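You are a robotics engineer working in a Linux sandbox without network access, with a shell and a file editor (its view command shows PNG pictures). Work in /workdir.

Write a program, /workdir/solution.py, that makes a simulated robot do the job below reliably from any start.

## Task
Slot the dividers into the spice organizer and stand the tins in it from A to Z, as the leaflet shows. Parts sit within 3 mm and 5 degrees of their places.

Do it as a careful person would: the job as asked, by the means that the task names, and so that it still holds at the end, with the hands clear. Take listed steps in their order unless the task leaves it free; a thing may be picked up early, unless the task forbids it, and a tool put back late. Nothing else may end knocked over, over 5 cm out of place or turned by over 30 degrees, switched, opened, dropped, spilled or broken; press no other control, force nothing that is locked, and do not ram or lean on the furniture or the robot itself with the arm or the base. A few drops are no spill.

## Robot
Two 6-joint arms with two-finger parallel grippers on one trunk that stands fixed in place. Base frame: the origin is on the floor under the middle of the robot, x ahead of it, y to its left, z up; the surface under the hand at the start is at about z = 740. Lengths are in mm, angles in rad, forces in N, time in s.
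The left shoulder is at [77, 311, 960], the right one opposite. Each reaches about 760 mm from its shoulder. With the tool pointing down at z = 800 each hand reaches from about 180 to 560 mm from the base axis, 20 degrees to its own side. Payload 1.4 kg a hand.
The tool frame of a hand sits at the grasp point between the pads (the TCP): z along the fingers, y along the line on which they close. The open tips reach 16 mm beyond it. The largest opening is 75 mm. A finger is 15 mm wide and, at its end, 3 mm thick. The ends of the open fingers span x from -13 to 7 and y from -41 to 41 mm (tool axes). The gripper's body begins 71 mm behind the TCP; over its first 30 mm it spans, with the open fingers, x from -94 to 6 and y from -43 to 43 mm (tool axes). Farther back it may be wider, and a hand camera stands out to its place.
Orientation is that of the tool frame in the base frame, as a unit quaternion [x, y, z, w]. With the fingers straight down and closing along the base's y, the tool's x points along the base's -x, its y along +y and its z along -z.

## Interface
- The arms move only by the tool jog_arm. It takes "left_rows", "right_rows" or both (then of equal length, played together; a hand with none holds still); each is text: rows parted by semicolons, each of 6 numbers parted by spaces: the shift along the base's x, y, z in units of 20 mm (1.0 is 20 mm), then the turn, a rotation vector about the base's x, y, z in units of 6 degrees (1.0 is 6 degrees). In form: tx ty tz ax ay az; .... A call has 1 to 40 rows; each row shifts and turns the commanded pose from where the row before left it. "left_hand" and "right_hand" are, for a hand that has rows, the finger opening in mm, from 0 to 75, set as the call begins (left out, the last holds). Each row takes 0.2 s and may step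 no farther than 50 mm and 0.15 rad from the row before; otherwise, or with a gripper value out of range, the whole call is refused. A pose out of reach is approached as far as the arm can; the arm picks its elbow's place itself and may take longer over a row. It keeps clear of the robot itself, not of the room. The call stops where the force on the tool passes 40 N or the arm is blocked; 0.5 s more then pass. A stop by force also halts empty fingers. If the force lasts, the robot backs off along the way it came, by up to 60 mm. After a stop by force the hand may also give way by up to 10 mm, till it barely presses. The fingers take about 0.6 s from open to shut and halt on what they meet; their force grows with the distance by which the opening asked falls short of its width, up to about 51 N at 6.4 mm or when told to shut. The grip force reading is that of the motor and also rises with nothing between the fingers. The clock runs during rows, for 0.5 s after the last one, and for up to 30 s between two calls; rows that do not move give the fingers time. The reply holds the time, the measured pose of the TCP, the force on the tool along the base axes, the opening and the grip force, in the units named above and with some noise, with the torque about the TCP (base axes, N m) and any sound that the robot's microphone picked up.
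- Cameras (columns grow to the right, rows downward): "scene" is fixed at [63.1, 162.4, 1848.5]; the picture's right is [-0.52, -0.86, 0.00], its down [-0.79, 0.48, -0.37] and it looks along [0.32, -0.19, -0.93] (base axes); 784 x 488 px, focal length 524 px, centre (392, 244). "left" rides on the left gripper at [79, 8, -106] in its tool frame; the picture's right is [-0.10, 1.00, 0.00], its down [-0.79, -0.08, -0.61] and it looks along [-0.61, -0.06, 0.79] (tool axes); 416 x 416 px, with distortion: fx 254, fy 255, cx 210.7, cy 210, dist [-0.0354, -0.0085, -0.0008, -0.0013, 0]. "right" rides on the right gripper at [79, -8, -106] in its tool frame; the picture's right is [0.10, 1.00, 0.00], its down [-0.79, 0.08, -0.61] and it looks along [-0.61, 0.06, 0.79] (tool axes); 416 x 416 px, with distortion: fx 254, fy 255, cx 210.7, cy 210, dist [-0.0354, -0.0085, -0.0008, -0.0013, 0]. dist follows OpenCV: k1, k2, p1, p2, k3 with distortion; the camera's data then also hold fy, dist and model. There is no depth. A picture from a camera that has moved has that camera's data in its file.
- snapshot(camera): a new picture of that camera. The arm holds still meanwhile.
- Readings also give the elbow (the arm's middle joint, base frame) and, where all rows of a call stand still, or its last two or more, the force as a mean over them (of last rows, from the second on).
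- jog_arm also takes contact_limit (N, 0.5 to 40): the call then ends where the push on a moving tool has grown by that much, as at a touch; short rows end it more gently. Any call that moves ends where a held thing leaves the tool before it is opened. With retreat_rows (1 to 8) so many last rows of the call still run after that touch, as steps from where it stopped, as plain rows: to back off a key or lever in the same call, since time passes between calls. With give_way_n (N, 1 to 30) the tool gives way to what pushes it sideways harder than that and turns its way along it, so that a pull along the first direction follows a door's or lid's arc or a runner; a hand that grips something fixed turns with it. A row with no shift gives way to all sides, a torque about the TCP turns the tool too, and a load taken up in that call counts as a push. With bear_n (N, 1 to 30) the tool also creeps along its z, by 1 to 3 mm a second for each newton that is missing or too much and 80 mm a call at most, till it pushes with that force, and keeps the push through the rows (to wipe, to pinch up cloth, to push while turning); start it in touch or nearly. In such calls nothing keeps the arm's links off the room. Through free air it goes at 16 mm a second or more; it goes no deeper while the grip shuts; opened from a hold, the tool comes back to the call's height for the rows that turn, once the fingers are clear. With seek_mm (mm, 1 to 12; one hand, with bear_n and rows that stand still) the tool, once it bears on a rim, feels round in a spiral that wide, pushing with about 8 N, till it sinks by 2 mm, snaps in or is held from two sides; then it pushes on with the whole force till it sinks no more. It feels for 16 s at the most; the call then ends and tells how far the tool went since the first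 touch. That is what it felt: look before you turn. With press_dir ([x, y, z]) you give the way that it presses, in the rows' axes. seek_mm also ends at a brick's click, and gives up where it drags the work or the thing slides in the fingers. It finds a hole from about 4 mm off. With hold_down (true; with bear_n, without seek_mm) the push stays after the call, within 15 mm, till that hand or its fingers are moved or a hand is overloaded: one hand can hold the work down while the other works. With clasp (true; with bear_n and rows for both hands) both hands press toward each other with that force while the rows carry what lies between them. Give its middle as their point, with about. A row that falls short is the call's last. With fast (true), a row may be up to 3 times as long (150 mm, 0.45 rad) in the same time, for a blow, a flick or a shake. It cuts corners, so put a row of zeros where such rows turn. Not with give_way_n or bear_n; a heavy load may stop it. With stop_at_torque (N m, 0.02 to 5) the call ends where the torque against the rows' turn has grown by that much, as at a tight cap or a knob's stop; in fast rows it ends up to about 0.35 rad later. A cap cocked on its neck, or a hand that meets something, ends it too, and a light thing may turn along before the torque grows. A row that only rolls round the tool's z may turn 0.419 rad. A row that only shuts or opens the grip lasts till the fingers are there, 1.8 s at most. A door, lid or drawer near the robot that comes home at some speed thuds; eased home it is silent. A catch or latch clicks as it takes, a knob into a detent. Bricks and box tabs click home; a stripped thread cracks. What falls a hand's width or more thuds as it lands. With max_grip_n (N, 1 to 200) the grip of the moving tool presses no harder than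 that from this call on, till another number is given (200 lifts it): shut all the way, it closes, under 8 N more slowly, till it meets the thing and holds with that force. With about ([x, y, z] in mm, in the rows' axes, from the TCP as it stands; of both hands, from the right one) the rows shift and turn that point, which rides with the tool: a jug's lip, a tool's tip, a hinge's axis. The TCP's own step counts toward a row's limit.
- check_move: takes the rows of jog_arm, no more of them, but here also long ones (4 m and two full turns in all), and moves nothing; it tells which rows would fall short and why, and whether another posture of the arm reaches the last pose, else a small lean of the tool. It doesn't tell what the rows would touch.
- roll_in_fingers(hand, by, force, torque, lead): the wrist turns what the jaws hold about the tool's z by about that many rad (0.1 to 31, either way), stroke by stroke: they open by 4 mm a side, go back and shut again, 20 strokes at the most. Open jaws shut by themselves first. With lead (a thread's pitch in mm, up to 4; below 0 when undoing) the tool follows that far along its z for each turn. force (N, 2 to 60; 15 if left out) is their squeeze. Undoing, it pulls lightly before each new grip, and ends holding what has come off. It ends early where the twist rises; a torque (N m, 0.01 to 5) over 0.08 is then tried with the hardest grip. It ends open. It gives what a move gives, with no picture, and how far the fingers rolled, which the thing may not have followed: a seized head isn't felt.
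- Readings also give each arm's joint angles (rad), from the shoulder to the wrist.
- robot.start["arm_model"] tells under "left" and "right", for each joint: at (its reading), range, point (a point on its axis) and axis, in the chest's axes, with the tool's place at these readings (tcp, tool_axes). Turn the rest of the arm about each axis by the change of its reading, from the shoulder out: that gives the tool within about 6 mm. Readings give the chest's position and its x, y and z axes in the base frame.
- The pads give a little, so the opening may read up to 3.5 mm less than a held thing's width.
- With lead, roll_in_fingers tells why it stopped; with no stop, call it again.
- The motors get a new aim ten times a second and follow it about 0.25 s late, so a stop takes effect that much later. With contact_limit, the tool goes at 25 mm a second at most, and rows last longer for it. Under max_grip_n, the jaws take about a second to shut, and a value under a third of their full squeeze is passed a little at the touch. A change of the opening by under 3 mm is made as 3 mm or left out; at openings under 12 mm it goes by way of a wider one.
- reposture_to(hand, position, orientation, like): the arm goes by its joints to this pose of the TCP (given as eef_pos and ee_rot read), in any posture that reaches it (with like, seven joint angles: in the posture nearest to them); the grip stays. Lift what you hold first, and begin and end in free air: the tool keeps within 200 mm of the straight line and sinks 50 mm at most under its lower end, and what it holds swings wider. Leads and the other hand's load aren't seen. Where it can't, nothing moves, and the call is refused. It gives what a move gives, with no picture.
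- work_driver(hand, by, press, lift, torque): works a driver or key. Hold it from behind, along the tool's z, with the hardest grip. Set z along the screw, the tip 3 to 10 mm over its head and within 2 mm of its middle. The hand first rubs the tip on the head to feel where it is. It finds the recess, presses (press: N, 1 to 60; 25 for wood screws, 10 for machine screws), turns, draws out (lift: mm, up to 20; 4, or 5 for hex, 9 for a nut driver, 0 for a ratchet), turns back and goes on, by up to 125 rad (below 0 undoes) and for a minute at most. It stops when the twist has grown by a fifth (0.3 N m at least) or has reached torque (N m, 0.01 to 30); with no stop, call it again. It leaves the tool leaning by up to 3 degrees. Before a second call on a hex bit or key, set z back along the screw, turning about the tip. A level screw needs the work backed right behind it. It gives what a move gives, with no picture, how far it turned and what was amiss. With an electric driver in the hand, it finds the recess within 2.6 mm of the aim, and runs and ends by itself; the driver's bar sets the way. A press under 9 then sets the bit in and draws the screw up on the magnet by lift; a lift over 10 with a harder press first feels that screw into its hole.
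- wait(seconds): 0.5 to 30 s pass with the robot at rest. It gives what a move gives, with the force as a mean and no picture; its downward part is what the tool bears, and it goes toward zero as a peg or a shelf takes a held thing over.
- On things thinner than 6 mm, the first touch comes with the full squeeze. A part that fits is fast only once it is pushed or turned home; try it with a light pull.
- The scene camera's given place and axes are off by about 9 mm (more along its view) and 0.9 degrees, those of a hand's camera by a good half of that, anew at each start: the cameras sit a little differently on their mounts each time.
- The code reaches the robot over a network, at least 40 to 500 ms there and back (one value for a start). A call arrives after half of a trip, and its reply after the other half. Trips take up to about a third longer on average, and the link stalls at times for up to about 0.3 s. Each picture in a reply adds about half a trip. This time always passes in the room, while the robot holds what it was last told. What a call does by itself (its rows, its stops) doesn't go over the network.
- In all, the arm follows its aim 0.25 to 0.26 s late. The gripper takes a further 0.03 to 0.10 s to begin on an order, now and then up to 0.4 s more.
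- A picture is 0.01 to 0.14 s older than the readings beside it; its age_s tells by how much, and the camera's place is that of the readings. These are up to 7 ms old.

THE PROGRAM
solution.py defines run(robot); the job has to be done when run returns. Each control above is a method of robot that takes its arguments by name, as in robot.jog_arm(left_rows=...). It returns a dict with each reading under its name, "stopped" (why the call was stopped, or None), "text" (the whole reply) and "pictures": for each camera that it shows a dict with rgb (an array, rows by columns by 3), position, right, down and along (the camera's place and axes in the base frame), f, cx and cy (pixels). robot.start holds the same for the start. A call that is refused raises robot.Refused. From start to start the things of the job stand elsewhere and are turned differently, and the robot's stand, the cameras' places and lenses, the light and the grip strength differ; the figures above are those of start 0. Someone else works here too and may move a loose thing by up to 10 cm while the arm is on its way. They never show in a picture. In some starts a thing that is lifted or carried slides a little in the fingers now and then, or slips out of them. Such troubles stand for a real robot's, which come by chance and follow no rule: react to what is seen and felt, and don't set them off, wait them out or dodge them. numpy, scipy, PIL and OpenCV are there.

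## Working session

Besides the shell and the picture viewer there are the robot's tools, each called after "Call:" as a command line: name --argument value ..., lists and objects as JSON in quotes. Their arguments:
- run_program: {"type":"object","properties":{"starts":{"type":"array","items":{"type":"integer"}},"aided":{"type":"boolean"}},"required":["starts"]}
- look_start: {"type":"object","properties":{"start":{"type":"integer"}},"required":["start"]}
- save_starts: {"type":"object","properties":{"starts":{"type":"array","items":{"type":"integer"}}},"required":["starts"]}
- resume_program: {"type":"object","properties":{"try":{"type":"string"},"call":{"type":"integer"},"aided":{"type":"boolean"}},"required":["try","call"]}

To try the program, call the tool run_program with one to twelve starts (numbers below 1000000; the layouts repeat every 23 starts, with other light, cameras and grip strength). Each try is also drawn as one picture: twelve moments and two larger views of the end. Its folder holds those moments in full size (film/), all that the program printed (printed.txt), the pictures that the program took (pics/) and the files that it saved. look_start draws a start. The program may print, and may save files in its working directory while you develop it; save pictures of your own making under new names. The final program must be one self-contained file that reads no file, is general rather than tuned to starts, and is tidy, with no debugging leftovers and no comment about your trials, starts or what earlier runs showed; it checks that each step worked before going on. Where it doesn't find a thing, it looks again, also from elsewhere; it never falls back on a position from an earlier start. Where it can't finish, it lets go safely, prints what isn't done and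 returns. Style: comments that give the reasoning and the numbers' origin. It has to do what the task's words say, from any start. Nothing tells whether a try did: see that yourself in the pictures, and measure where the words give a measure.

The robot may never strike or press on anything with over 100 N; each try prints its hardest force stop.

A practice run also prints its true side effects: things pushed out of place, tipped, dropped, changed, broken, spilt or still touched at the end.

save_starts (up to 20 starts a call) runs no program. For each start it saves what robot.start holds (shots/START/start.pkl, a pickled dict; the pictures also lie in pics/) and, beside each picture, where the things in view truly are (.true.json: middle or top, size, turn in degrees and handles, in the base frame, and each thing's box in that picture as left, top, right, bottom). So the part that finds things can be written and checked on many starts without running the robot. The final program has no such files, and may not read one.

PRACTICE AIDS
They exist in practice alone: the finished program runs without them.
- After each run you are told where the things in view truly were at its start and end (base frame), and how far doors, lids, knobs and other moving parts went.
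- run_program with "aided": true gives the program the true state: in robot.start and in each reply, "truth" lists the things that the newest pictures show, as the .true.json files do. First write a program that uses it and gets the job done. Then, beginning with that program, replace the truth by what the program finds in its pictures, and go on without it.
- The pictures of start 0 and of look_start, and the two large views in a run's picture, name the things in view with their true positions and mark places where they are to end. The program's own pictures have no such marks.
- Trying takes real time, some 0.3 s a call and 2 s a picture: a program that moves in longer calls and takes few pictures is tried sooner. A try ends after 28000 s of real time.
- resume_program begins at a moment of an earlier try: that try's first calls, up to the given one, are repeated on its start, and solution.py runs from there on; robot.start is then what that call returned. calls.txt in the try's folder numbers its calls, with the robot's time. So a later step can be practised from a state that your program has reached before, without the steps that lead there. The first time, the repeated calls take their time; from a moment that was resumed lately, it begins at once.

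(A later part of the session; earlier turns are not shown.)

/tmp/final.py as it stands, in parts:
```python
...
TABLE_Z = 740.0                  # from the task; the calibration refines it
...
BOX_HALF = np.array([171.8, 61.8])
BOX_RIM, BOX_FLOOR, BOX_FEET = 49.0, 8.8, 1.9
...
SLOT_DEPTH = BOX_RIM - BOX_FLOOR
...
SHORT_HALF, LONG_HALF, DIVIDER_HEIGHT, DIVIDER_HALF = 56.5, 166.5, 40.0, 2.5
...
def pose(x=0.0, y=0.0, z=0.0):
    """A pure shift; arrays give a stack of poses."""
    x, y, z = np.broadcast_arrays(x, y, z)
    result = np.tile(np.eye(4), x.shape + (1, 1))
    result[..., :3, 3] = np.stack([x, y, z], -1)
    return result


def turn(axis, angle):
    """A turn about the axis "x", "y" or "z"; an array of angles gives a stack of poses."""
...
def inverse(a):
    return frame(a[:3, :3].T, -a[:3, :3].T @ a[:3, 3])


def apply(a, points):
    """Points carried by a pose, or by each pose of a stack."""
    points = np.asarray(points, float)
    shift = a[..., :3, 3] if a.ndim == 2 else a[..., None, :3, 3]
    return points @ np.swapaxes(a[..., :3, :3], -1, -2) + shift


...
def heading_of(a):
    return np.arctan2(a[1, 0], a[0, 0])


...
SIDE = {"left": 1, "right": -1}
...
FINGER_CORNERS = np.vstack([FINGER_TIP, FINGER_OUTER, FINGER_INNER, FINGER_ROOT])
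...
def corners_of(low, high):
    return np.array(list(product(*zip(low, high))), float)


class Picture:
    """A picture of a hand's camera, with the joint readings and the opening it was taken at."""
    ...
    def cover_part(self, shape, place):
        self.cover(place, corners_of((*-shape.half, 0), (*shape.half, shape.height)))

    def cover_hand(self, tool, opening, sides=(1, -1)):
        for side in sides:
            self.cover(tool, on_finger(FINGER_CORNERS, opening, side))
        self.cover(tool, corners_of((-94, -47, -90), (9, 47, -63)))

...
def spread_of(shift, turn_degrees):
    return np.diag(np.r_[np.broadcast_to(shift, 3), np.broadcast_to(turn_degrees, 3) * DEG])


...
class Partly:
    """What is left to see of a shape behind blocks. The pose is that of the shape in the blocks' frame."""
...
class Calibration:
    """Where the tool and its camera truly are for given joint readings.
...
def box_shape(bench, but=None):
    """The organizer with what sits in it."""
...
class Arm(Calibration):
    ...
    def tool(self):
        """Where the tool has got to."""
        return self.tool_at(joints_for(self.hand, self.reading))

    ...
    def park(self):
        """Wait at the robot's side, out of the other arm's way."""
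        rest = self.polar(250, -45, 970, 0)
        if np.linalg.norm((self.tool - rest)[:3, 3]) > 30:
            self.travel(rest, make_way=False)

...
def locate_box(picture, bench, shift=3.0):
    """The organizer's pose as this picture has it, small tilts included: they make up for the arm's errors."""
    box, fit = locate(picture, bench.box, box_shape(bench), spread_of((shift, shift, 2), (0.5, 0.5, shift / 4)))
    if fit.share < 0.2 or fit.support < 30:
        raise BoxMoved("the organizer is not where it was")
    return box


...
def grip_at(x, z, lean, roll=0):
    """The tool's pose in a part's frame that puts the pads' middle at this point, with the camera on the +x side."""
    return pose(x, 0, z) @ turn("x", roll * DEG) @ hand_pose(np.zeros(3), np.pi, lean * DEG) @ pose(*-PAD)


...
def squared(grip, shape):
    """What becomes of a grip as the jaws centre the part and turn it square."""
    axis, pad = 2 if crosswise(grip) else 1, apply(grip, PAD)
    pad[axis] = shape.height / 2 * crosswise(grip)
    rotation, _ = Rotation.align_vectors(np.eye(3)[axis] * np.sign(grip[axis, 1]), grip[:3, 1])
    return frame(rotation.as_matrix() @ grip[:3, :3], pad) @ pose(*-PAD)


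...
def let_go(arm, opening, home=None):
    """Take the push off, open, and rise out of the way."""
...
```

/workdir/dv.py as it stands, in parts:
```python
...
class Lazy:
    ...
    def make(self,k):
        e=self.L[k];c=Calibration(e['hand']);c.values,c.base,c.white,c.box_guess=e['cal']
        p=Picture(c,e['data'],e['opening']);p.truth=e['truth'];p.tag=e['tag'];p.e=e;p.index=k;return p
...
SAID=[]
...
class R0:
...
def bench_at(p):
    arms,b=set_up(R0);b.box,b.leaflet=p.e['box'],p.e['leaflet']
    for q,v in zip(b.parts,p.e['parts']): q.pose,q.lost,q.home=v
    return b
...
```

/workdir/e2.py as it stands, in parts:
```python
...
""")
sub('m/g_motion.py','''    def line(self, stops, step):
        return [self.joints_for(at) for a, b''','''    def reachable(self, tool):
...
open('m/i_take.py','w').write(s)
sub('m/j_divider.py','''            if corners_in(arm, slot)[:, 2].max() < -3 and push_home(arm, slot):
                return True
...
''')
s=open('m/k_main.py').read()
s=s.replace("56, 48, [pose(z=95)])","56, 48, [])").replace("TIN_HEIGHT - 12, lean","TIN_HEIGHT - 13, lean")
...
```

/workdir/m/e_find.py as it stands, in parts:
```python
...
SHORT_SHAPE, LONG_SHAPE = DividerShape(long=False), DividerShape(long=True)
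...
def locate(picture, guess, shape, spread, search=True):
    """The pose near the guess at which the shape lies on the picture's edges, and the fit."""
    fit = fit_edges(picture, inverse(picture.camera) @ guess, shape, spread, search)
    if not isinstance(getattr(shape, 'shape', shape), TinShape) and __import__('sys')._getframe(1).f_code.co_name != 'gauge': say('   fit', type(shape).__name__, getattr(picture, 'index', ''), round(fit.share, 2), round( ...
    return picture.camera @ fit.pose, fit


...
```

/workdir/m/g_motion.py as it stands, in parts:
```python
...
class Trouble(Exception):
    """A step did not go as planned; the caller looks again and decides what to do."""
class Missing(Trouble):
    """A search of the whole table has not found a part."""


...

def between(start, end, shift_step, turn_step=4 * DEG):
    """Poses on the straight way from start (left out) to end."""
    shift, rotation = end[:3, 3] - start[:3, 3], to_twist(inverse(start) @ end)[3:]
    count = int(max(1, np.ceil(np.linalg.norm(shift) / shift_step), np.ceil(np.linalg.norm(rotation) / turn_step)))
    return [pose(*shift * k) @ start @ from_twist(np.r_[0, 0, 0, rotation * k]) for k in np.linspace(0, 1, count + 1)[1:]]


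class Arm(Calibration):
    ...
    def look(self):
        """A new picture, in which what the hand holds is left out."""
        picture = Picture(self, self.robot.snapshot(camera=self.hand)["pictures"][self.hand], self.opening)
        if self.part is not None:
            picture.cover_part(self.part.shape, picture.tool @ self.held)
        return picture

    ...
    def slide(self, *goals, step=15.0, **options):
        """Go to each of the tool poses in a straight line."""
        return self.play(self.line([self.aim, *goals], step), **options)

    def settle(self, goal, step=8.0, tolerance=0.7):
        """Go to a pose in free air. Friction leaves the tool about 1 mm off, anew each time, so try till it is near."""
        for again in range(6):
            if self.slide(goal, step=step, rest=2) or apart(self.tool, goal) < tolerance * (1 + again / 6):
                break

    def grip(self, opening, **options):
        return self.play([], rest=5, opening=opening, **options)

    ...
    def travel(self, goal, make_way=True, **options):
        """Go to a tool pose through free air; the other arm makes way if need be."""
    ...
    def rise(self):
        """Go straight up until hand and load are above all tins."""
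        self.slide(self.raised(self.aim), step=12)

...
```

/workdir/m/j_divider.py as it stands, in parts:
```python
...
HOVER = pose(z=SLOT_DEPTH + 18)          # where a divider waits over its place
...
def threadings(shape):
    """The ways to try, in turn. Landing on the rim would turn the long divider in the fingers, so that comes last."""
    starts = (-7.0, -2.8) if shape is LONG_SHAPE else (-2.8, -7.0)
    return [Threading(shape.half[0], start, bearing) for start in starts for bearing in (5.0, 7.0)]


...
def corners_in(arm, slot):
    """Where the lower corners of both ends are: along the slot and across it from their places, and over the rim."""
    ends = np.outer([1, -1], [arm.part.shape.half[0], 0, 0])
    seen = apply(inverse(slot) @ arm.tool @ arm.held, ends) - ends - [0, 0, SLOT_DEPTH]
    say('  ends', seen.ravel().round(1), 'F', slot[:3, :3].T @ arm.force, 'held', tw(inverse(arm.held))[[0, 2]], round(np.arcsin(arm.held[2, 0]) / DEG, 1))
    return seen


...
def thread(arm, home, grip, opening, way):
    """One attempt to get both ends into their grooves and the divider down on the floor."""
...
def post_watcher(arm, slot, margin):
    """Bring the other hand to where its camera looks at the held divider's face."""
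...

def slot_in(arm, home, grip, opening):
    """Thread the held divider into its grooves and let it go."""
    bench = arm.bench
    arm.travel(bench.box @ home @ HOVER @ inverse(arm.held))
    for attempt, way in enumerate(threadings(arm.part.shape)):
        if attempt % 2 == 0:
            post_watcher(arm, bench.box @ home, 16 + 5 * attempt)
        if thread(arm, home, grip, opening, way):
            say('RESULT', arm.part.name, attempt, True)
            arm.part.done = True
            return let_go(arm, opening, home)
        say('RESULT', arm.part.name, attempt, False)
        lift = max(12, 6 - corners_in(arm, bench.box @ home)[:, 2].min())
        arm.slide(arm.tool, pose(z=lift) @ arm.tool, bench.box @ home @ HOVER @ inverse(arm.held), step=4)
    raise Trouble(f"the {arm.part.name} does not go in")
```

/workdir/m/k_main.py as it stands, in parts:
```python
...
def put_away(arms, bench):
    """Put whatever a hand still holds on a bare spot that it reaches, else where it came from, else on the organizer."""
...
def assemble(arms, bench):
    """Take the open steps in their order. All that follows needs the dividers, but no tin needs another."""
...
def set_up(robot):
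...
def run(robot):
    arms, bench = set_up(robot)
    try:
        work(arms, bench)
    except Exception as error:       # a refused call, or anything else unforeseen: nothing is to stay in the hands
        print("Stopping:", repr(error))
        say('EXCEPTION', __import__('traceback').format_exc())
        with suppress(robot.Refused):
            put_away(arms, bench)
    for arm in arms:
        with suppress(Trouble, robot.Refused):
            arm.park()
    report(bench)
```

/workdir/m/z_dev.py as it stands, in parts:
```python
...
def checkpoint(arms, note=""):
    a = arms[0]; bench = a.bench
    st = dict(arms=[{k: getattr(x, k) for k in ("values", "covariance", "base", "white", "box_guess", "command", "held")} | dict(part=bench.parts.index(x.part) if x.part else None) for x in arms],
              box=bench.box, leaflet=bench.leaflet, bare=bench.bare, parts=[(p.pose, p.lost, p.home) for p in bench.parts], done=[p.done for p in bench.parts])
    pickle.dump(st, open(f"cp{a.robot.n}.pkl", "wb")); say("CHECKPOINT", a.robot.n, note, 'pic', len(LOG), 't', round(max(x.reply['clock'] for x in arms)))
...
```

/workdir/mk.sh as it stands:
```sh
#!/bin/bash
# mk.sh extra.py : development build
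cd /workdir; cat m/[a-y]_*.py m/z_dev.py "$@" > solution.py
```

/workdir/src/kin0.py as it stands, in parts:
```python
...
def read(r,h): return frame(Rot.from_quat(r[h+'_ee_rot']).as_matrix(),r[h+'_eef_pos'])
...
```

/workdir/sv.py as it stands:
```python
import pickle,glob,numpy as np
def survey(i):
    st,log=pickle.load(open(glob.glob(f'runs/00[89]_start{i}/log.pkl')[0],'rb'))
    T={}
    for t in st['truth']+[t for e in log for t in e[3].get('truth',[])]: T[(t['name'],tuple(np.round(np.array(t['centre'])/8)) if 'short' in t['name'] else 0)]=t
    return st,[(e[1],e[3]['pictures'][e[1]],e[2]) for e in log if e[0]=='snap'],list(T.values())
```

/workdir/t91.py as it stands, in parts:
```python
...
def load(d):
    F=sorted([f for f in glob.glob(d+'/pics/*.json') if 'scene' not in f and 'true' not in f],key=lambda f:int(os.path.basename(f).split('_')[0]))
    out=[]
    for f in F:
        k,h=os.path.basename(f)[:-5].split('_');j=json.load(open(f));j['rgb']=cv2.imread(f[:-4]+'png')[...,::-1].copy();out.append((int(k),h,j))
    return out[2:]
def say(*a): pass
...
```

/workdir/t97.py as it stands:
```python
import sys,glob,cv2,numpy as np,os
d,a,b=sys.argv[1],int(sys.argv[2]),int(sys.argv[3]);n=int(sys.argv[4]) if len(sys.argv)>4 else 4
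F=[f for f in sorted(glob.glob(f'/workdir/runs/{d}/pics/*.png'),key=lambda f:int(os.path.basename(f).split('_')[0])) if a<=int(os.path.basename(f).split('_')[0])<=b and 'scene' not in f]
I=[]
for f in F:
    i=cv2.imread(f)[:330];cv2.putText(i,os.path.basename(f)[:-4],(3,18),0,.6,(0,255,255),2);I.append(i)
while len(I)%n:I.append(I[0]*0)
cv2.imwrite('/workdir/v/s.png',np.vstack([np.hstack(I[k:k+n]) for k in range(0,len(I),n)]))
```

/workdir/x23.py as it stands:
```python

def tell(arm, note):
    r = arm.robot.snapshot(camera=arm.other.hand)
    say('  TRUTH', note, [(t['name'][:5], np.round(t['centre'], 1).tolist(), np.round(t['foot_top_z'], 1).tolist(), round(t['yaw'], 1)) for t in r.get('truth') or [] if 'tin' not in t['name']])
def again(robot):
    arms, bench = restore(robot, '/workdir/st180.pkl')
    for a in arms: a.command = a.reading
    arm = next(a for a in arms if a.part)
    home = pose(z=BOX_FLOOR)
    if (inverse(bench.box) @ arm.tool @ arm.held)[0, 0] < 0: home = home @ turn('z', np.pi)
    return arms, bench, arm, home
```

```bash
cd /workdir && cat t91.py | head -12; grep -n "def bench_at" -A12 *.py | head -20; cat > t98.py <<'E'
from dv import *
import t91
from multiprocessing import Pool
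def heights(picture, box, bench, part, home, zs=np.arange(0, 19, 3), full=False):
    half, blocks = part.shape.half[0], box_shape(bench, but=part).blocks
    spread = spread_of((0.2, 0.2, 1.5), (0.1, 0.4 + 0 / half, 0.02))
    fits = [locate(picture, box @ place, Partly(part.shape, blocks, place), spread, search=False) for place in pose(z=zs) @ home]
    found, fit = max(fits, key=lambda o: o[1].support)
    rel = inverse(box @ home) @ found
    rival = max([f.support for p, f in fits if abs((inverse(found) @ p)[2, 3]) > 2] + [0])
    return apply(rel, [(half, 0, 0), (-half, 0, 0)])[:, 2], fit, rival
def one(run):
    L=load(run);rows=[];sh=[]
    for k,e in enumerate(L.L):
        if e['tag'].startswith('gauge<thread') and e['part'] is not None and k+1<len(L):
            own,side=L.make(k),L.make(k+1);bench=bench_at(own);part=bench.parts[e['part']]
            at=inverse(bench.box)@own.tool@e['held']
            if at[2,3]<BOX_FLOOR+8:
                home=pose(55*round(at[0,3]/55),0,BOX_FLOOR)@turn('z',np.pi/2*round(heading_of(at)/(np.pi/2)))
                side.cover_hand(own.tool,e['opening'])
                try: box=locate_box(side,bench)
                except Trouble: print('nobox',run,k);continue
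                h,fit,rival=heights(side,box,bench,part,home)
                rows.append((run,k,part.name[:5],*h.round(1),round(fit.support),round(fit.share,2),round(rival/fit.support,2)))
            elif part.shape is LONG_SHAPE and at[2,3]>BOX_RIM+12 and abs(at[2,0])<.04:
                side.cover_hand(own.tool,e['opening']);side.cover_part(LONG_SHAPE,own.tool@e['held']);box=locate_box(side,bench)
                r=[heights(side,box,bench,p,p.home) for p in bench.parts if p.home is not None]
                sh.append((run,k,[(round(h.max(),1),round(f.support),round(f.share,2)) for h,f,_ in r]))
    return rows,sh
if __name__=='__main__':
    runs=[os.path.basename(os.path.dirname(f)) for f in sorted(glob.glob('runs/0[45][5-92]_*/log.pkl'))]
    R=Pool(2).map(one,runs,1);rows=[r for a,_ in R for r in a]
    print(len(rows))
    for n in ('short','long '):
        A=np.array([r[3:] for r in rows if r[2]==n]);print(n,len(A),'\n',np.percentile(A,[0,5,50,95,100],axis=0))
    for r in rows:
        if max(map(abs,r[3:5]))>1.3 or r[6]<.3: print(*r)
    for _,s in R:
        for r in s: print(*r[:2],' '.join(f'{a}/{b}/{c}' for a,b,c in r[2]))
E
time python3 t98.py
```

```text
# rebuild the calibration of a final-build run from its pictures
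from dv import *
import json
def load(d):
    F=sorted([f for f in glob.glob(d+'/pics/*.json') if 'scene' not in f and 'true' not in f],key=lambda f:int(os.path.basename(f).split('_')[0]))
    out=[]
    for f in F:
        k,h=os.path.basename(f)[:-5].split('_');j=json.load(open(f));j['rgb']=cv2.imread(f[:-4]+'png')[...,::-1].copy();out.append((int(k),h,j))
    return out[2:]
def say(*a): pass
if __name__=='__main__':
    d=glob.glob(f'runs/{sys.argv[1]}*')[0];D=load(d);print([(k,h[0]) for k,h,_ in D[:60]])
dv.py:53:def bench_at(p):
dv.py-54-    arms,b=set_up(R0);b.box,b.leaflet=p.e['box'],p.e['leaflet']
dv.py-55-    for q,v in zip(b.parts,p.e['parts']): q.pose,q.lost,q.home=v
dv.py-56-    return b
dv.py-57-def final_cal(P,n=None):
dv.py-58-    """give the survey pictures their arm's final calibration"""
dv.py-59-    for h in SIDE:
dv.py-60-        last=[p for p in P if p.e['hand']==h and p.e['leaflet'] is not None][0].arm
dv.py-61-        for p in P[:n]:
dv.py-62-            if p.e['hand']==h: p.arm=last;p.develop()
dv.py-63-def said():
dv.py-64-    for s in SAID:
dv.py-65-        if s[0]!='   fit': print(*s)
121
short 102 
 [[-2.5  -2.3  21.    0.23  0.16]
 [-1.99 -1.99 24.05  0.29  0.23]
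 [ 0.1   0.05 34.    0.38  0.49]
 [10.09 10.08 47.    0.56  0.88]
 [11.3  11.   61.    0.65  1.  ]]
long  19 
 [[ -3.2   -2.2   74.     0.3    0.21]
 [ -0.59  -1.12  79.4    0.31   0.46]
 [  0.4    0.2  111.     0.44   0.83]
 [ 15.42  16.78 167.1    0.64   0.94]
 [ 16.5   17.5  168.     0.64   0.99]]
045_start46 96 long  16.5 17.5 101 0.39 0.78
045_start47 36 short -2.1 -2.1 35 0.39 0.3
045_start47 72 short -2.2 -2.1 33 0.37 0.32
045_start47 84 short 0.3 0.6 25 0.27 0.41
045_start48 39 short 9.2 9.2 33 0.37 0.63
045_start48 51 short 9.4 9.6 33 0.37 0.59
045_start48 63 short -2.1 -2.0 34 0.38 0.62
045_start48 75 short -1.8 -1.5 30 0.33 0.56
045_start48 99 long  2.5 2.4 97 0.41 0.85
045_start53 49 short -1.6 -1.6 39 0.42 0.5
045_start53 61 short -1.7 -1.7 32 0.35 0.46
045_start53 73 short -2.2 -2.0 35 0.39 0.79
045_start53 85 short -1.2 -1.5 28 0.31 0.55
045_start53 97 short 9.3 9.3 37 0.39 0.65
045_start56 60 short 6.6 6.5 27 0.31 0.68
045_start58 60 short 11.1 10.9 33 0.43 0.37
045_start58 72 short 11.3 11.0 30 0.38 0.37
045_start58 84 short 11.0 10.8 23 0.29 0.88
045_start61 36 short -1.8 -1.8 38 0.41 0.55
047_start0 36 short -2.0 -2.1 33 0.39 0.49
047_start0 96 long  -3.2 -2.2 90 0.44 0.89
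047_start47 36 short 9.3 9.2 30 0.33 0.46
047_start47 48 short -2.5 -2.3 35 0.38 0.3
047_start47 84 short -1.4 -1.3 38 0.42 0.51
047_start53 36 short -1.6 -1.7 40 0.43 0.52
047_start53 48 short -1.4 -1.5 33 0.36 0.55
047_start53 60 short -1.8 -1.7 32 0.35 0.56
047_start53 72 short 1.8 2.1 21 0.23 0.54
047_start53 84 short 10.2 10.5 36 0.39 0.56
047_start53 96 long  3.4 3.3 80 0.31 0.84
048_start16 36 short 7.3 7.4 27 0.3 0.91
048_start19 36 short 9.7 9.6 35 0.38 0.44
048_start19 48 short 9.7 9.5 37 0.4 0.45
048_start19 84 short 1.2 1.4 33 0.37 0.34
049_start17 36 short -1.5 -1.6 35 0.39 0.47
049_start17 48 short -1.4 -1.6 31 0.34 0.54
049_start17 72 short 0.0 0.2 22 0.24 0.92
049_start17 84 short 9.3 9.3 31 0.34 0.68
049_start21 88 short 1.0 1.4 52 0.6 0.23
049_start22 36 short 9.5 9.4 29 0.34 0.51
049_start22 48 short 9.4 9.5 30 0.34 0.33
052_start102 60 short 6.4 6.4 29 0.34 0.55
052_start102 72 short 0.9 1.4 27 0.33 0.4
052_start106 62 short 10.2 10.2 34 0.39 0.56
052_start106 74 short 8.9 9.0 33 0.36 0.48
052_start106 86 short -1.3 -1.5 29 0.32 0.71
052_start118 39 short 1.1 1.6 48 0.53 0.4
052_start118 51 short 10.1 9.7 25 0.3 0.6
052_start118 63 short 8.8 8.9 32 0.35 0.49
052_start118 75 short 8.7 9.0 26 0.29 0.47
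052_start118 87 short 8.9 9.0 37 0.43 0.48
052_start122 48 short -1.5 -1.6 31 0.34 0.49
052_start122 72 short 1.0 1.4 34 0.37 0.19
052_start122 84 short 10.0 10.1 29 0.31 0.67
052_start122 96 long  15.3 16.7 74 0.3 0.99
058_start180 54 short 10.0 9.7 36 0.38 0.64
058_start180 66 short 8.8 8.6 35 0.36 0.58
058_start180 90 short 3.7 3.7 24 0.26 0.98
045_start46 88 0.3/61/0.66 0.0/65/0.7 0.2/60/0.63 0.6/40/0.46 16.7/27/0.44
045_start47 88 -0.3/41/0.46 -0.2/39/0.45 -0.2/38/0.45 0.1/38/0.42 0.0/31/0.42
045_start48 91 0.0/62/0.64 0.1/85/0.8 0.1/42/0.43 -0.5/58/0.62 -0.1/46/0.49
045_start53 101 0.5/40/0.45 -0.1/38/0.46 -0.2/32/0.39 -0.3/29/0.36 -0.4/29/0.43
045_start56 88 -0.3/53/0.56 0.4/45/0.48 -0.5/44/0.48 -0.2/46/0.49 -0.8/64/0.65
045_start58 88 -0.6/46/0.42 -0.5/44/0.43 -0.3/51/0.52 -0.2/40/0.4 -0.6/58/0.58
045_start58 94 -0.8/43/0.39 -0.3/47/0.45 -0.2/54/0.54 -0.1/40/0.4 -0.4/63/0.61
045_start58 100 -0.9/43/0.39 -0.5/49/0.47 -0.2/45/0.46 0.0/43/0.43 -0.9/53/0.52
045_start61 88 0.2/53/0.58 0.1/61/0.61 0.0/67/0.7 -0.0/58/0.63 -0.1/39/0.49
047_start0 88 0.1/53/0.59 0.1/56/0.6 0.3/47/0.52 0.4/36/0.44 16.4/18/0.29
047_start47 88 0.0/50/0.54 -0.2/45/0.5 0.1/30/0.34 0.6/36/0.39 -0.1/29/0.38
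047_start53 88 0.3/41/0.47 -0.0/29/0.34 0.3/42/0.49 -0.3/35/0.41 0.1/29/0.41
047_start61 96 0.1/53/0.56 -0.0/66/0.68 0.2/54/0.55 -0.0/64/0.68 0.0/37/0.45
048_start19 88 -0.1/52/0.58 -0.3/39/0.54 -0.5/41/0.46 0.0/43/0.48 0.2/39/0.45
049_start17 88 0.0/54/0.56 0.4/59/0.63 0.5/52/0.57 0.0/54/0.61 0.0/54/0.62
049_start21 164 0.5/45/0.44 0.5/50/0.53 0.5/50/0.51 0.1/53/0.58 -0.2/51/0.52
049_start22 88 0.0/46/0.5 -0.4/57/0.61 -0.2/38/0.41 -0.1/37/0.38 -0.4/23/0.29
052_start102 94 0.4/54/0.57 -0.1/46/0.48 0.3/41/0.43 -0.5/40/0.58 0.5/39/0.41
052_start106 108 0.2/60/0.65 0.9/49/0.54 0.1/53/0.58 0.2/60/0.64 -0.1/55/0.55
052_start118 92 -0.5/57/0.59 -1.0/52/0.51 -0.3/39/0.41 0.0/53/0.56 -0.3/42/0.45
052_start122 88 -0.0/33/0.39 0.2/30/0.36 0.7/25/0.29 0.8/30/0.4 0.6/30/0.4
058_start180 94 0.3/61/0.64 -0.3/76/0.72 0.5/51/0.54 -0.2/57/0.63 -0.2/47/0.52
real	0m20.441s
user	0m30.634s
sys	0m2.630s
```

```bash
cd /workdir && python3 - <<'E'
p='m/j_divider.py';s=open(p).read()
a=s.index('def slot_in(')
s=s[:a]+'''def watch(arm):
    """The other hand's picture, in which this hand and its load are left out."""
    side = arm.other.look()
    side.cover_hand(arm.tool, arm.opening)
    if arm.part is not None:
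        side.cover_part(arm.part.shape, arm.tool @ arm.held)
    return side


def height_in_grooves(picture, bench, part, highest):
    """How far over the floor a divider's higher end is, up to about this height; infinite if it is not seen there."""
    box, blocks, options = locate_box(picture, bench), box_shape(bench, but=part).blocks, []
    for z in np.arange(0, highest + 3, 3):
        place = pose(z=z) @ part.home
        found, fit = locate(picture, box @ place, Partly(part.shape, blocks, place),
                            spread_of((0.2, 0.2, 1.5), (0.1, 0.4, 0.02)), search=False)
        ends = apply(inverse(box @ part.home) @ found, np.outer([1, -1], [part.shape.half[0], 0, 0]))
        options.append((fit.support * (1.15 if z == 0 else 1), fit.share, ends[:, 2].max()))
    _, share, height = max(options)
    say('  in grooves', part.name, getattr(picture, 'index', ''), round(share, 2), round(height, 1), round(max(options)[0]))
    return height if share > 0.22 else np.inf        # a divider that is there gives 0.29 or more


def seat(arm, home, grip, opening):
    """Let go of a divider that binds in its grooves. Free of the hand's strain it drops, or else it is pressed down."""
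    part, bench = arm.part, arm.bench
    height = SLOT_DEPTH + corners_in(arm, bench.box @ home)[:, 2].max() + 5
    let_go(arm, opening, home)
    on_edge = pose(z=DIVIDER_HEIGHT - apply(grip, FINGER_CORNERS)[:, 2].min()) @ grip
    for push in (6, 12, None):       # about as many newtons
        height = height_in_grooves(watch(arm), bench, part, height)
        part.done = height < 2.5
        if part.done:
            return
        if push is None or np.isinf(height):
            raise Stuck(f"the {part.name} is wedged in the organizer")
        touch = locate_box(arm.look(), bench) @ home @ on_edge
        arm.grip(0)
        arm.settle(pose(z=height + 5) @ touch)
        arm.slide(pose(z=-push) @ touch, step=2, touching=True)
        say('  pressed', (inverse(touch) @ arm.tool)[:3, 3], (arm.tool - touch)[:3, 3], arm.force)
        arm.rise()


def withdraw(arm, home):
    """Draw the divider out of the grooves. If the light organizer comes along, put both back and tell so."""
    def rim():
        box, fit = locate(watch(arm), bench.box, box_shape(bench), spread_of((4, 4, 8), (3, 2, 1)))
        return apply(box, corners_of((*-BOX_HALF, BOX_RIM), (*BOX_HALF, BOX_RIM)))[:, 2] if fit.share > 0.2 else np.nan

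    bench, start = arm.bench, arm.tool
    stood, lift = rim(), max(12, 6 - corners_in(arm, bench.box @ home)[:, 2].min())
    arm.slide(start, pose(z=lift) @ start, step=4)
    risen = np.max(rim() - stood)
    say('  withdrawn', round(lift), round(risen, 1))
    if not risen < 6:
        arm.slide(start, step=2, touching=True)
        return False
    arm.slide(bench.box @ home @ HOVER @ inverse(arm.held), step=4)
    return True


def check_others(arm):
    """Make sure that the dividers which are in have stayed in their grooves."""
    picture = watch(arm)
    for part in [part for part in arm.bench.parts if part.done]:
        if height_in_grooves(picture, arm.bench, part, 0) > 3:
            part.home, part.done, part.lost = None, False, True
            raise Missing(f"a {part.name} has come out of its grooves")


def slot_in(arm, home, grip, opening):
    """Thread the held divider into its grooves and let it go."""
    bench = arm.bench
    arm.travel(bench.box @ home @ HOVER @ inverse(arm.held))
    for attempt, way in enumerate(threadings(arm.part.shape)):
        if attempt % 2 == 0:
            post_watcher(arm, bench.box @ home, 16 + 5 * attempt)
        if attempt and arm.part.shape is LONG_SHAPE:
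            check_others(arm)
        if thread(arm, home, grip, opening, way):
            say('RESULT', arm.part.name, attempt, True)
            arm.part.done = True
            return let_go(arm, opening, home)
        say('RESULT', arm.part.name, attempt, False)
        # Past half its height the notches interlock, and drawing a divider out would take others along.
        deep = corners_in(arm, bench.box @ home)[:, 2].max() < -DIVIDER_HEIGHT / 2 - 3
        if deep or not withdraw(arm, home):
            return seat(arm, home, grip, opening)
    raise Trouble(f"the {arm.part.name} does not go in")
'''
open(p,'w').write(s)
p='m/g_motion.py';s=open(p).read()
s=s.replace('''    """A search of the whole table has not found a part."""
''','''    """A part is not to be found where it should be, so trying the same step again is of no use."""
''').replace('''def between(''','''class Stuck(Exception):
    """A part is wedged. Pulling on it would carry the organizer off, so the job ends here."""


def between(''',1)
open(p,'w').write(s)
p='m/k_main.py';s=open(p).read()
s=s.replace('''    except Exception as error:       # a refused call, or anything else unforeseen: nothing is to stay in the hands''','''    except Exception as error:       # a wedged part, a refused call or anything unforeseen: nothing is to stay in the hands''')
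open(p,'w').write(s)
E
cat > t99.py <<'E'
from dv import *
import t91
D={k:(h,j) for k,h,j in t91.load('runs/057_start180')};st=pickle.load(open('st180.pkl','rb'))
arms,bench=set_up(R0);bench.box=st['box']
for p,v in zip(bench.parts,st['parts']): p.pose,p.lost,p.home=v
C={}
for h,d in zip(SIDE,st['arms']):
    c=C[h]=Calibration(h);c.values,c.base,c.white,c.box_guess=d['values'],d['base'],d['white'],d['box_guess']
held=st['arms'][1]['held']
def pair(k):
    own=Picture(C['right'],D[k][1],4.3);k2=min(x for x in D if x>k);side=Picture(C['left'],D[k2][1],75);side.index=k2
    side.cover_hand(own.tool,4.3);side.cover_part(LONG_SHAPE,own.tool@held);return side
for k in (258,278,298,318,337,356,376,408):
    side=pair(k);SAID.clear();[height_in_grooves(side,bench,p,0) for p in bench.parts[:5]]
    print(k,[(float(s[3]),float(s[4]),s[5]) for s in SAID if s[0]=='  in grooves'],[round(p.home[0,3]) for p in bench.parts[:5]])
held=held@pose(55)
for k in (258,266,270,278,290,298,453,462,465,474):
    side=pair(k);box,fit=locate(side,bench.box,box_shape(bench),spread_of((4,4,8),(3,2,1)))
    print(k,round(fit.share,2),apply(box,corners_of((*-BOX_HALF,BOX_RIM),(*BOX_HALF,BOX_RIM)))[::2,2].round(1))
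E
python3 t99.py
```

```text
258 [(0.59, 0.2, 63), (0.74, -0.5, 86), (0.47, -0.1, 50), (0.52, -0.4, 55), (0.57, 0.1, 60)] [110, 55, 0, -55, -110]
278 [(0.69, -0.6, 80), (0.8, -0.5, 71), (0.57, 0.1, 65), (0.65, -0.6, 74), (0.14, -0.1, 16)] [110, 55, 0, -55, -110]
298 [(0.45, -0.4, 48), (0.47, 0.0, 48), (0.42, 0.1, 42), (0.57, -0.2, 58), (0.14, -0.5, 14)] [110, 55, 0, -55, -110]
318 [(0.5, -0.4, 62), (0.45, 0.1, 48), (0.47, -0.0, 49), (0.56, -0.3, 55), (0.18, -0.8, 15)] [110, 55, 0, -55, -110]
337 [(0.64, -0.5, 83), (0.8, -0.3, 74), (0.58, -0.1, 62), (0.56, -0.5, 54), (0.18, 0.1, 13)] [110, 55, 0, -55, -110]
356 [(0.56, -0.3, 71), (0.67, -0.2, 62), (0.58, -0.3, 62), (0.59, -0.5, 57), (0.12, 0.7, 8)] [110, 55, 0, -55, -110]
376 [(0.52, -0.6, 73), (0.66, -0.5, 66), (0.55, -0.0, 59), (0.5, -0.5, 42), (0.16, -0.3, 9)] [110, 55, 0, -55, -110]
408 [(0.57, -0.4, 71), (0.75, -0.4, 63), (0.5, -0.0, 51), (0.54, -0.7, 44), (0.17, -0.4, 9)] [110, 55, 0, -55, -110]
258 0.49 [795.3 794.2 792.2 791.1]
266 0.55 [795.8 794.2 792.7 791.1]
270 0.65 [795.1 794.3 791.7 791. ]
278 0.49 [794.7 793.7 792.6 791.5]
290 0.6 [796.2 794.1 794.  791.9]
298 0.4 [794.6 793.2 792.4 791. ]
453 0.39 [795.4 793.7 792.9 791.2]
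462 0.53 [796.  793.8 793.6 791.4]
465 0.63 [795.8 793.8 793.2 791.2]
474 0.14 [795.  795.2 778.2 778.4]
```

```bash
cd /workdir && cat > t100.py <<'E'
from dv import *
import t91
from multiprocessing import Pool
def rim(pic,bench):
    box,fit=locate(pic,bench.box,box_shape(bench),spread_of((4,4,8),(3,2,1)))
    return fit.share,fit.support,np.abs(apply(box,corners_of((*-BOX_HALF,BOX_RIM),(*BOX_HALF,BOX_RIM)))[:,2]-TABLE_Z-BOX_RIM).max()
def one(run):
    L=load(run);rows=[]
    for k,e in enumerate(L.L):
        if e['tag'].startswith('gauge<thread') and e['part'] is not None and k+1<len(L):
            own,side=L.make(k),L.make(k+1);bench=bench_at(own);part=bench.parts[e['part']]
            at=inverse(bench.box)@own.tool@e['held']
            if at[2,3]>BOX_RIM:
                own.cover_part(part.shape,own.tool@e['held']);side.cover_hand(own.tool,e['opening']);side.cover_part(part.shape,own.tool@e['held'])
                rows.append((*rim(own,bench),*rim(side,bench)))
    return rows
if __name__=='__main__':
    runs=[os.path.basename(os.path.dirname(f)) for f in sorted(glob.glob('runs/0[45][5-92]_*/log.pkl'))]
    A=np.array([r for a in Pool(2).map(one,runs,1) for r in a]);print(len(A));print(np.percentile(A,[0,2,10,50,90,98,100],axis=0))
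    print(A[(A[:,0]<.3)|(A[:,2]>6)])
    D={k:(h,j) for k,h,j in t91.load('runs/057_start180')};st=pickle.load(open('st180.pkl','rb'))
    arms,bench=set_up(R0);bench.box=st['box']
    for p,v in zip(bench.parts,st['parts']): p.pose,p.lost,p.home=v
    d=st['arms'][1];c=Calibration('right');c.values,c.base,c.white,c.box_guess=d['values'],d['base'],d['white'],d['box_guess']
    for k in (258,278,298,453,474):
        own=Picture(c,D[k][1],4.3);own.cover_part(LONG_SHAPE,own.tool@d['held']);print(k,np.array(rim(own,bench)))
E
time python3 t100.py; python3 t97.py 057_start182 150 300 6; awk '$2>150 && $2<620 && $4=="snapshot"{printf "%s@%s ",$1,$2}' runs/057_start182/calls.txt
```

```text
290
[[  0.34 132.36   0.16   0.25 100.26   0.26]
 [  0.4  142.31   0.33   0.36 113.48   0.34]
 [  0.47 161.41   0.52   0.4  144.91   0.64]
 [  0.54 242.58   1.01   0.46 181.15   1.9 ]
 [  0.6  310.8    1.84   0.55 276.05   6.09]
 [  0.66 344.89   2.42   0.58 332.3   10.18]
 [  0.68 372.81   3.55   0.63 378.6   14.55]]
[]
258 [  0.55 239.88   1.53]
278 [  0.51 229.69   1.58]
298 [  0.49 214.21   0.5 ]
453 [  0.56 228.5    1.58]
474 [ 0.07 28.22  9.49]
68@165.2 69@165.4 71@167.9 72@168.2 75@177.3 76@177.6 78@181.5 79@181.8 81@185.5 82@185.8 84@188.3 85@188.6 88@194.0 89@194.3 100@212.6 101@212.9 103@215.5 104@215.7 107@225.6 108@225.8 110@229.4 111@229.6 113@232.2 114@232.4 117@242.5 118@242.7 120@246.9 121@247.1 127@258.0 128@258.3 130@260.8 131@261.1 134@270.2 135@270.5 137@274.6 138@274.9 142@281.8 143@282.0 148@293.4 151@298.0 158@318.9 159@319.2 161@321.8 162@322.1 165@331.4 166@331.6 168@335.8 169@336.1 173@343.1 174@343.4 179@355.0 182@359.6 189@380.5 190@380.8 192@383.3 193@383.6 196@392.6 197@392.9 199@397.0 200@397.3 204@404.1 205@404.4 210@415.8 213@420.4 220@441.3 221@441.6 223@444.1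 224@444.4 227@453.5 228@453.8 230@457.8 231@458.1 235@465.0 236@465.2 241@476.6 244@481.2 251@503.1 252@503.3 254@505.9 255@506.1 258@515.3 259@515.6 261@519.8 262@520.1 266@526.9 267@527.2 272@537.4 275@541.8 283@575.5 284@575.8 286@579.5 287@579.8 291@595.5 292@595.7 294@601.9 295@602.1 299@609.9 300@610.1 
real	0m26.568s
user	0m43.560s
sys	0m2.761s
```

View /workdir/v/s.png

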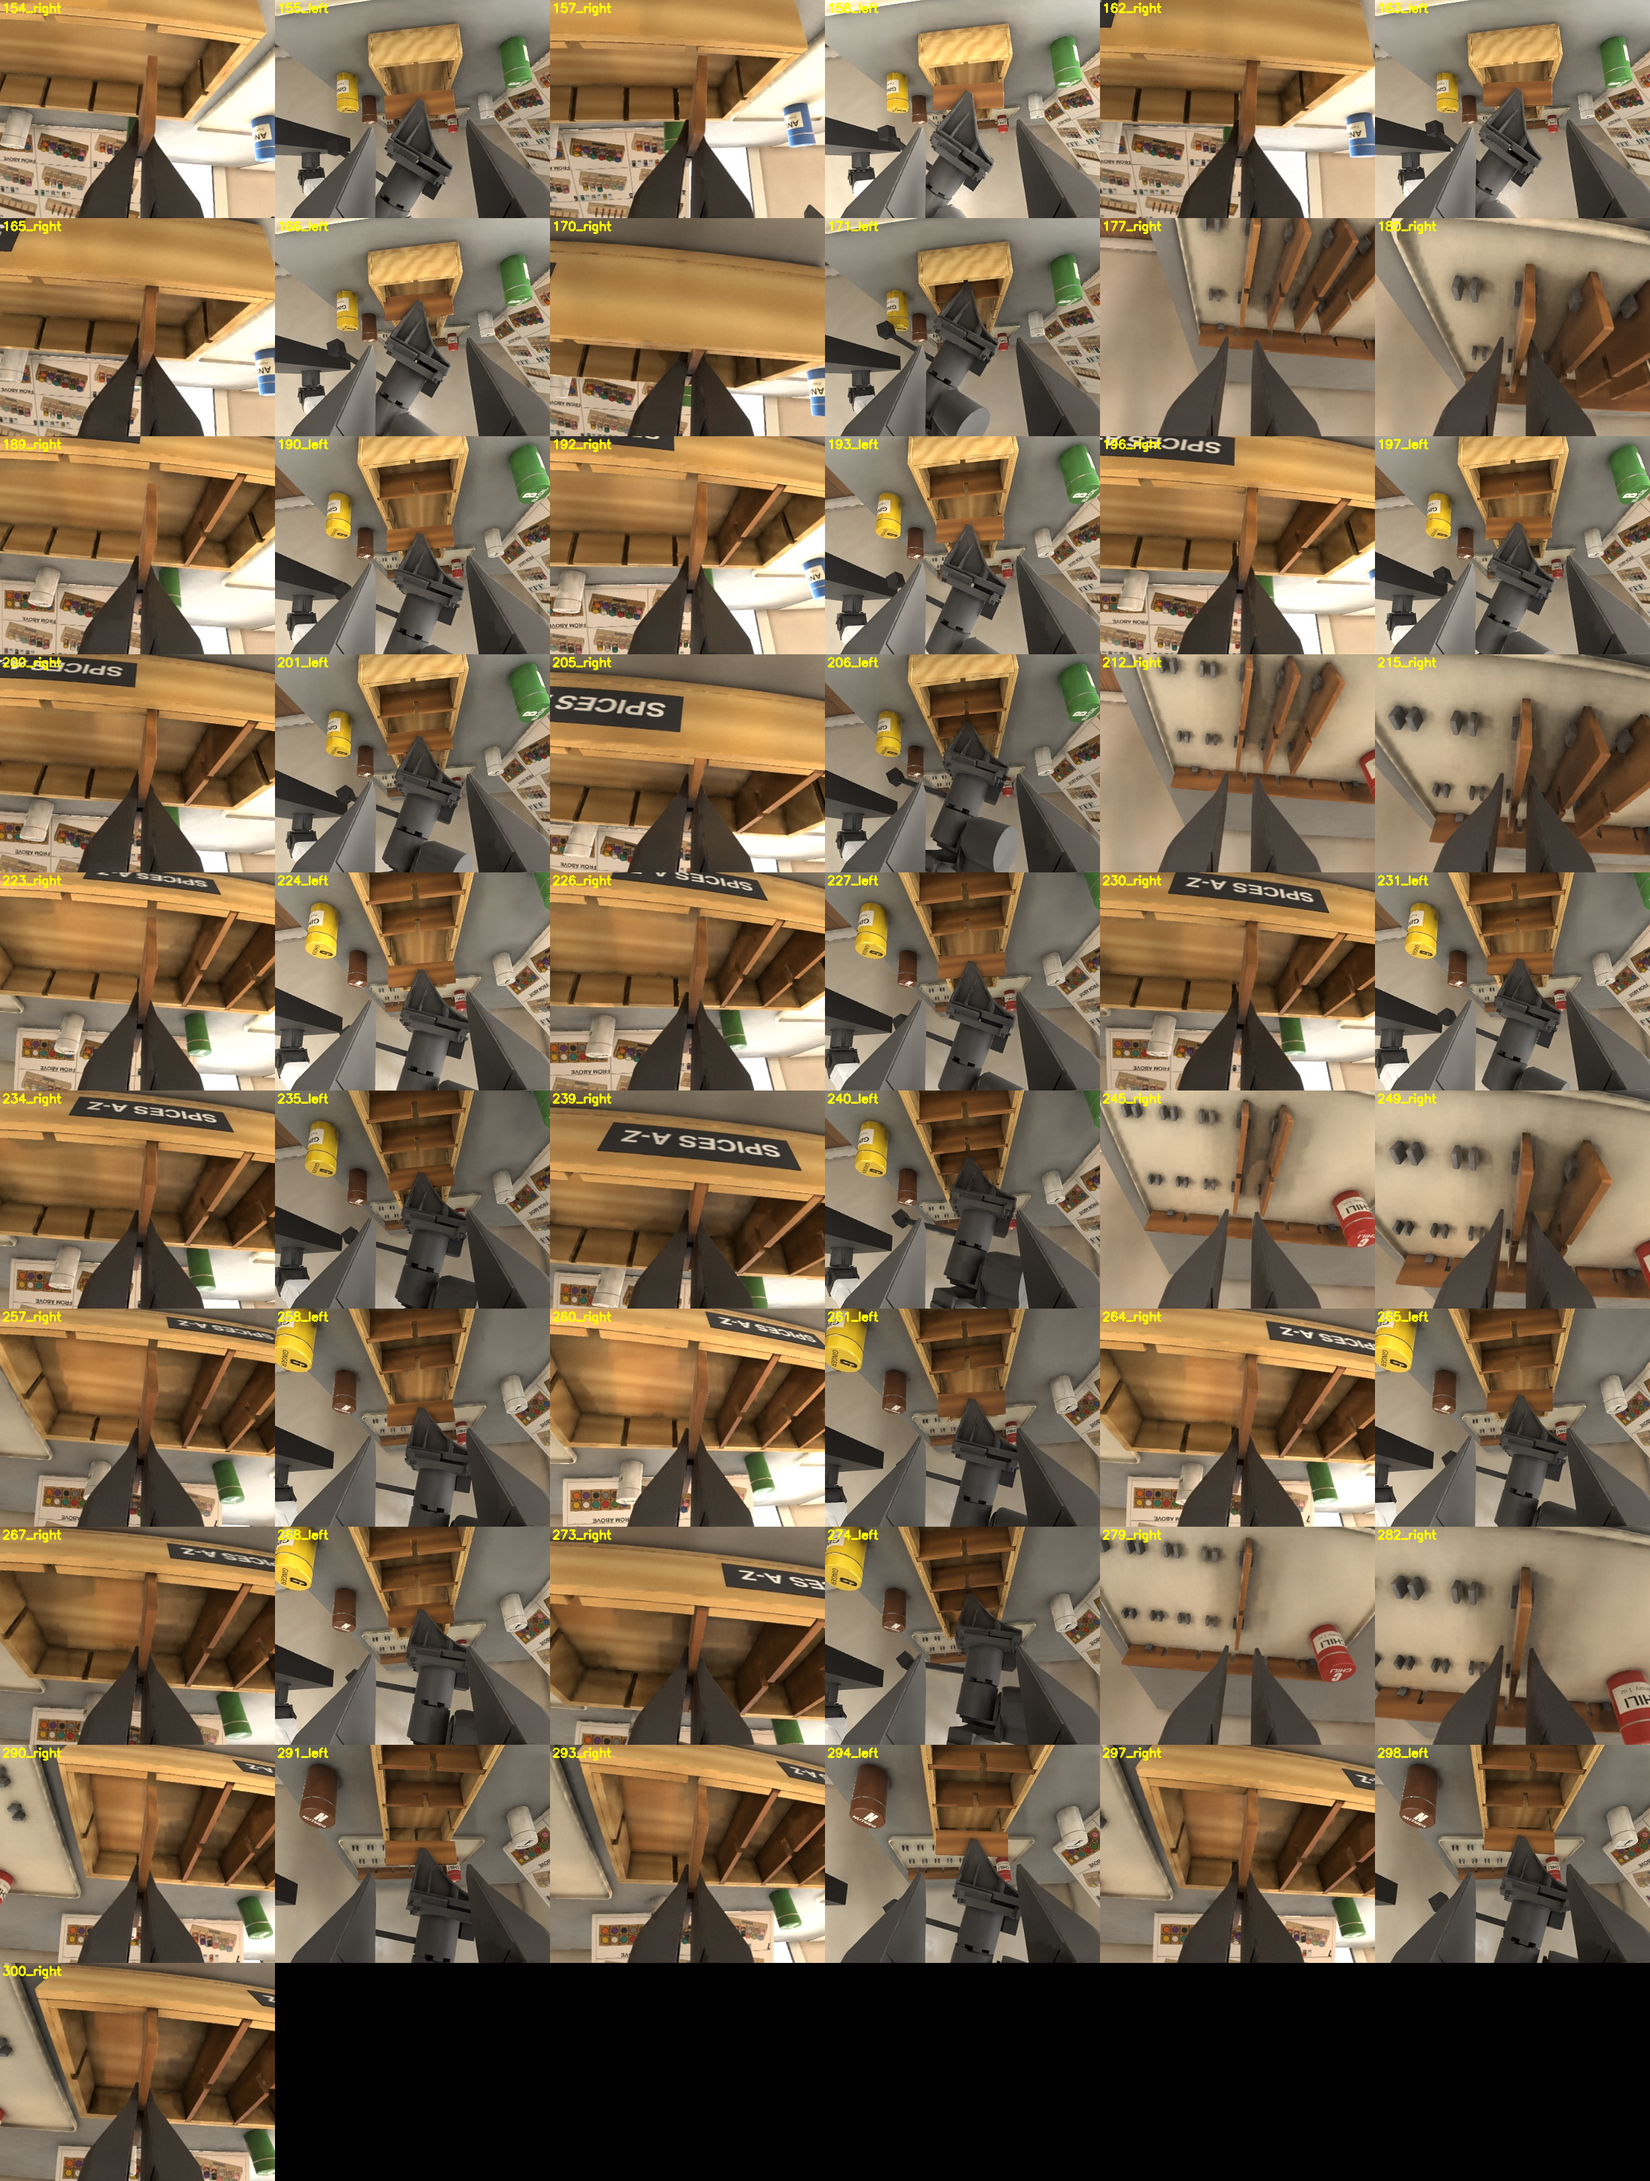

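```bash
cd /workdir && python3 - <<'E'
p='m/j_divider.py';s=open(p).read()
a=s.index('def withdraw(');b=s.index('def check_others(')
s=s[:a]+'''def withdraw(arm, home):
    """Draw the divider out of the grooves and tell whether that worked. If the organizer comes along, put both back."""
    bench, start = arm.bench, arm.tool
    lift = max(12, 6 - corners_in(arm, bench.box @ home)[:, 2].min())
    arm.slide(start, pose(z=lift) @ start, step=4)
    box, fit = locate(arm.look(), bench.box, box_shape(bench), spread_of((4, 4, 8), (3, 2, 1)))
    lifted = apply(box, corners_of((*-BOX_HALF, 0), (*BOX_HALF, 0)))[:, 2].max() - TABLE_Z
    say('  withdrawn', round(lift), round(fit.share, 2), round(lifted, 1))
    if fit.share < 0.2 or lifted > 7:        # standing on the table, it gives 0.34 or more and 4 mm at most
        arm.slide(start, step=2, touching=True)
        return False
    arm.slide(bench.box @ home @ HOVER @ inverse(arm.held), step=4)
    return True


'''+s[b:]
open(p,'w').write(s)
E
cat > x24.py <<'E'
_h = height_in_grooves; fake = [4.0]
def height_in_grooves(*a):
    h = _h(*a)
    return fake.pop() if fake else h
def main(robot):
    arms, bench, arm, home = again(robot); part = arm.part
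    grip = squared(grip_at(28, 25, 20), LONG_SHAPE)
    seat(arm, home, grip, 14); tell(arm, ('seated', part.done))
E
./mk.sh x23.py x24.py
```

```text
(no output)
```

Call:
resume_program --try "057_start180" --call 239 --aided true

```text
start 180: the program ran to its end; ended at 541 s after 11 calls; force stops 0; side effects: none; picture: runs/061_start180/film.png
truly, at the start (base frame, mm): spice organizer middle [489.0, -52.0, 764.0], turned 88.0 degrees; short divider middle [370.0, -340.0, 764.0], turned -90.0 degrees; short divider middle [406.0, -340.0, 764.0], turned -90.0 degrees; short divider middle [442.0, -340.0, 764.0], turned -90.0 degrees; short divider middle [478.0, -340.0, 764.0], turned -90.0 degrees; short divider middle [514.0, -340.0, 764.0], turned -90.0 degrees; long divider middle [512.0, -448.0, 764.0], turned 0.0 degrees; anise tin middle [509.0, 225.0, 779.0], turned -151.0 degrees; basil tin middle [347.0, 35.0, 775.0], turned 135.0 degrees; chili tin middle [638.0, -163.0, 775.0], turned 54.0 degrees; dill tin middle [558.0, 331.0, 779.0], turned -94.0 degrees; fennel tin middle [610.0, -391.0, 779.0], turned 61.0 degrees; ginger tin middle [391.0, 328.0, 779.0], turned -50.0 degrees; mace tin middle [650.0, 107.0, 775.0], turned -1.0 degrees; nutmeg tin middle [686.0, -562.0, 775.0], turned -141.0 degrees; oregano tin middle [619.0, 225.0, 779.0], turned -134.0 degrees
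truly, at the end (base frame, mm): spice organizer middle [489.0, -52.0, 764.0], turned 88.0 degrees; short divider middle [493.0, 58.0, 769.0], turned -2.0 degrees; short divider middle [491.0, 3.0, 769.0], turned -2.0 degrees; short divider middle [489.0, -52.0, 769.0], turned -2.0 degrees; short divider middle [487.0, -107.0, 769.0], turned -2.0 degrees; short divider middle [485.0, -162.0, 769.0], turned -2.0 degrees; long divider middle [488.0, -52.0, 769.0], turned 88.0 degrees; anise tin middle [509.0, 225.0, 779.0], turned -151.0 degrees; basil tin middle [347.0, 35.0, 775.0], turned 135.0 degrees; chili tin middle [638.0, -163.0, 775.0], turned 54.0 degrees; dill tin middle [558.0, 331.0, 779.0], turned -94.0 degrees; fennel tin middle [610.0, -391.0, 779.0], turned 62.0 degrees; ginger tin middle [391.0, 328.0, 779.0], turned -50.0 degrees; mace tin middle [650.0, 107.0, 775.0], turned -1.0 degrees; nutmeg tin middle [686.0, -562.0, 775.0], turned -141.0 degrees; oregano tin middle [619.0, 225.0, 779.0], turned -134.0 degrees
```

```bash
cd /workdir; grep -v "fit " runs/061_start180/log.txt | cut -c1-600; cat runs/061_start180/moves.txt runs/061_start180/printed.txt; cat > x25.py <<'E'
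def main(robot):
    arms, bench, arm, home = again(robot); part = arm.part
    arm.held = arm.held
    tell(arm, 'start')
    try: check_others(arm)
    except Trouble as e: say('TROUBLE', e); put_away(arms, bench)
    tell(arm, 'put away')
    checkpoint(arms, 'put away')
    global open_steps
    _o = open_steps
    open_steps = lambda bench: [s for s in _o(bench) if 'tin' not in s[0]]
    for _ in range(2):
        try: assemble(arms, bench); break
        except Trouble as e: say('TROUBLE ROUND', e)
    for a in arms: a.park()
E
./mk.sh x23.py x25.py
```

```text
  ends [ -2.5   0.4 -35.3  -2.5   0.5 -37.1] F [-1.73  3.13  1.4 ] held [34.62 29.89] -20.5
  in grooves long divider 0 0.76 0.1 294
  pressed [ 0.38 -1.16  0.85] [ 1.15 -0.11 -0.93] [ 3.   1.2 10.7]
  in grooves long divider 2 0.76 0.1 294
  TRUTH ('seated', np.True_) [('spice', [489.0, -52.0, 764.0], [740.0, 789.0], 88.0), ('short', [493.0, 58.0, 769.0], [749.0, 789.0], -2.0), ('short', [491.0, 3.0, 769.0], [749.0, 789.0], -2.0), ('short', [489.0, -52.0, 769.0], [749.0, 789.0], -2.0), ('short', [487.0, -107.0, 769.0], [749.0, 789.0], -2.0), ('short', [485.0, -162.0, 769.0], [749.0, 789.0], -2.0), ('long ', [488.0, -52.0, 769.0], [749.0, 789.0], 88.0)]
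#1 527 r let_go 0  lag [ 0.4 -0.1  0.2] 0.2 F [3.4 0.9 0.2] w 14.4  
#2 530 r rise 7  lag [ 2.9  0.8 -1.4] 0.9 F [-0.1  0.1  0.2] w 14.4  
#5 532 r seat 0  lag [ 0.3 -0.5  0.4] 0.0 F [2.2 0.1 0.1] w 0.0  
#6 534 r seat 6  lag [-0.4 -1.1  3.5] 0.2 F [-1.6 -0.3  0.7] w 0.0  
#7 536 r seat 1  lag [-0.5  0.6 -1.8] 0.1 F [-0.2 -0.1  1.3] w 0.0  
#8 538 r seat 7 T lag [ 1.2 -0.1  5.1] 0.3 F [ 3.   1.2 10.7] w 0.0  
#9 540 r rise 5  lag [ 1.3 -1.3 -0.9] 0.2 F [ 3.6  1.1 -0.6] w 0.0  
```

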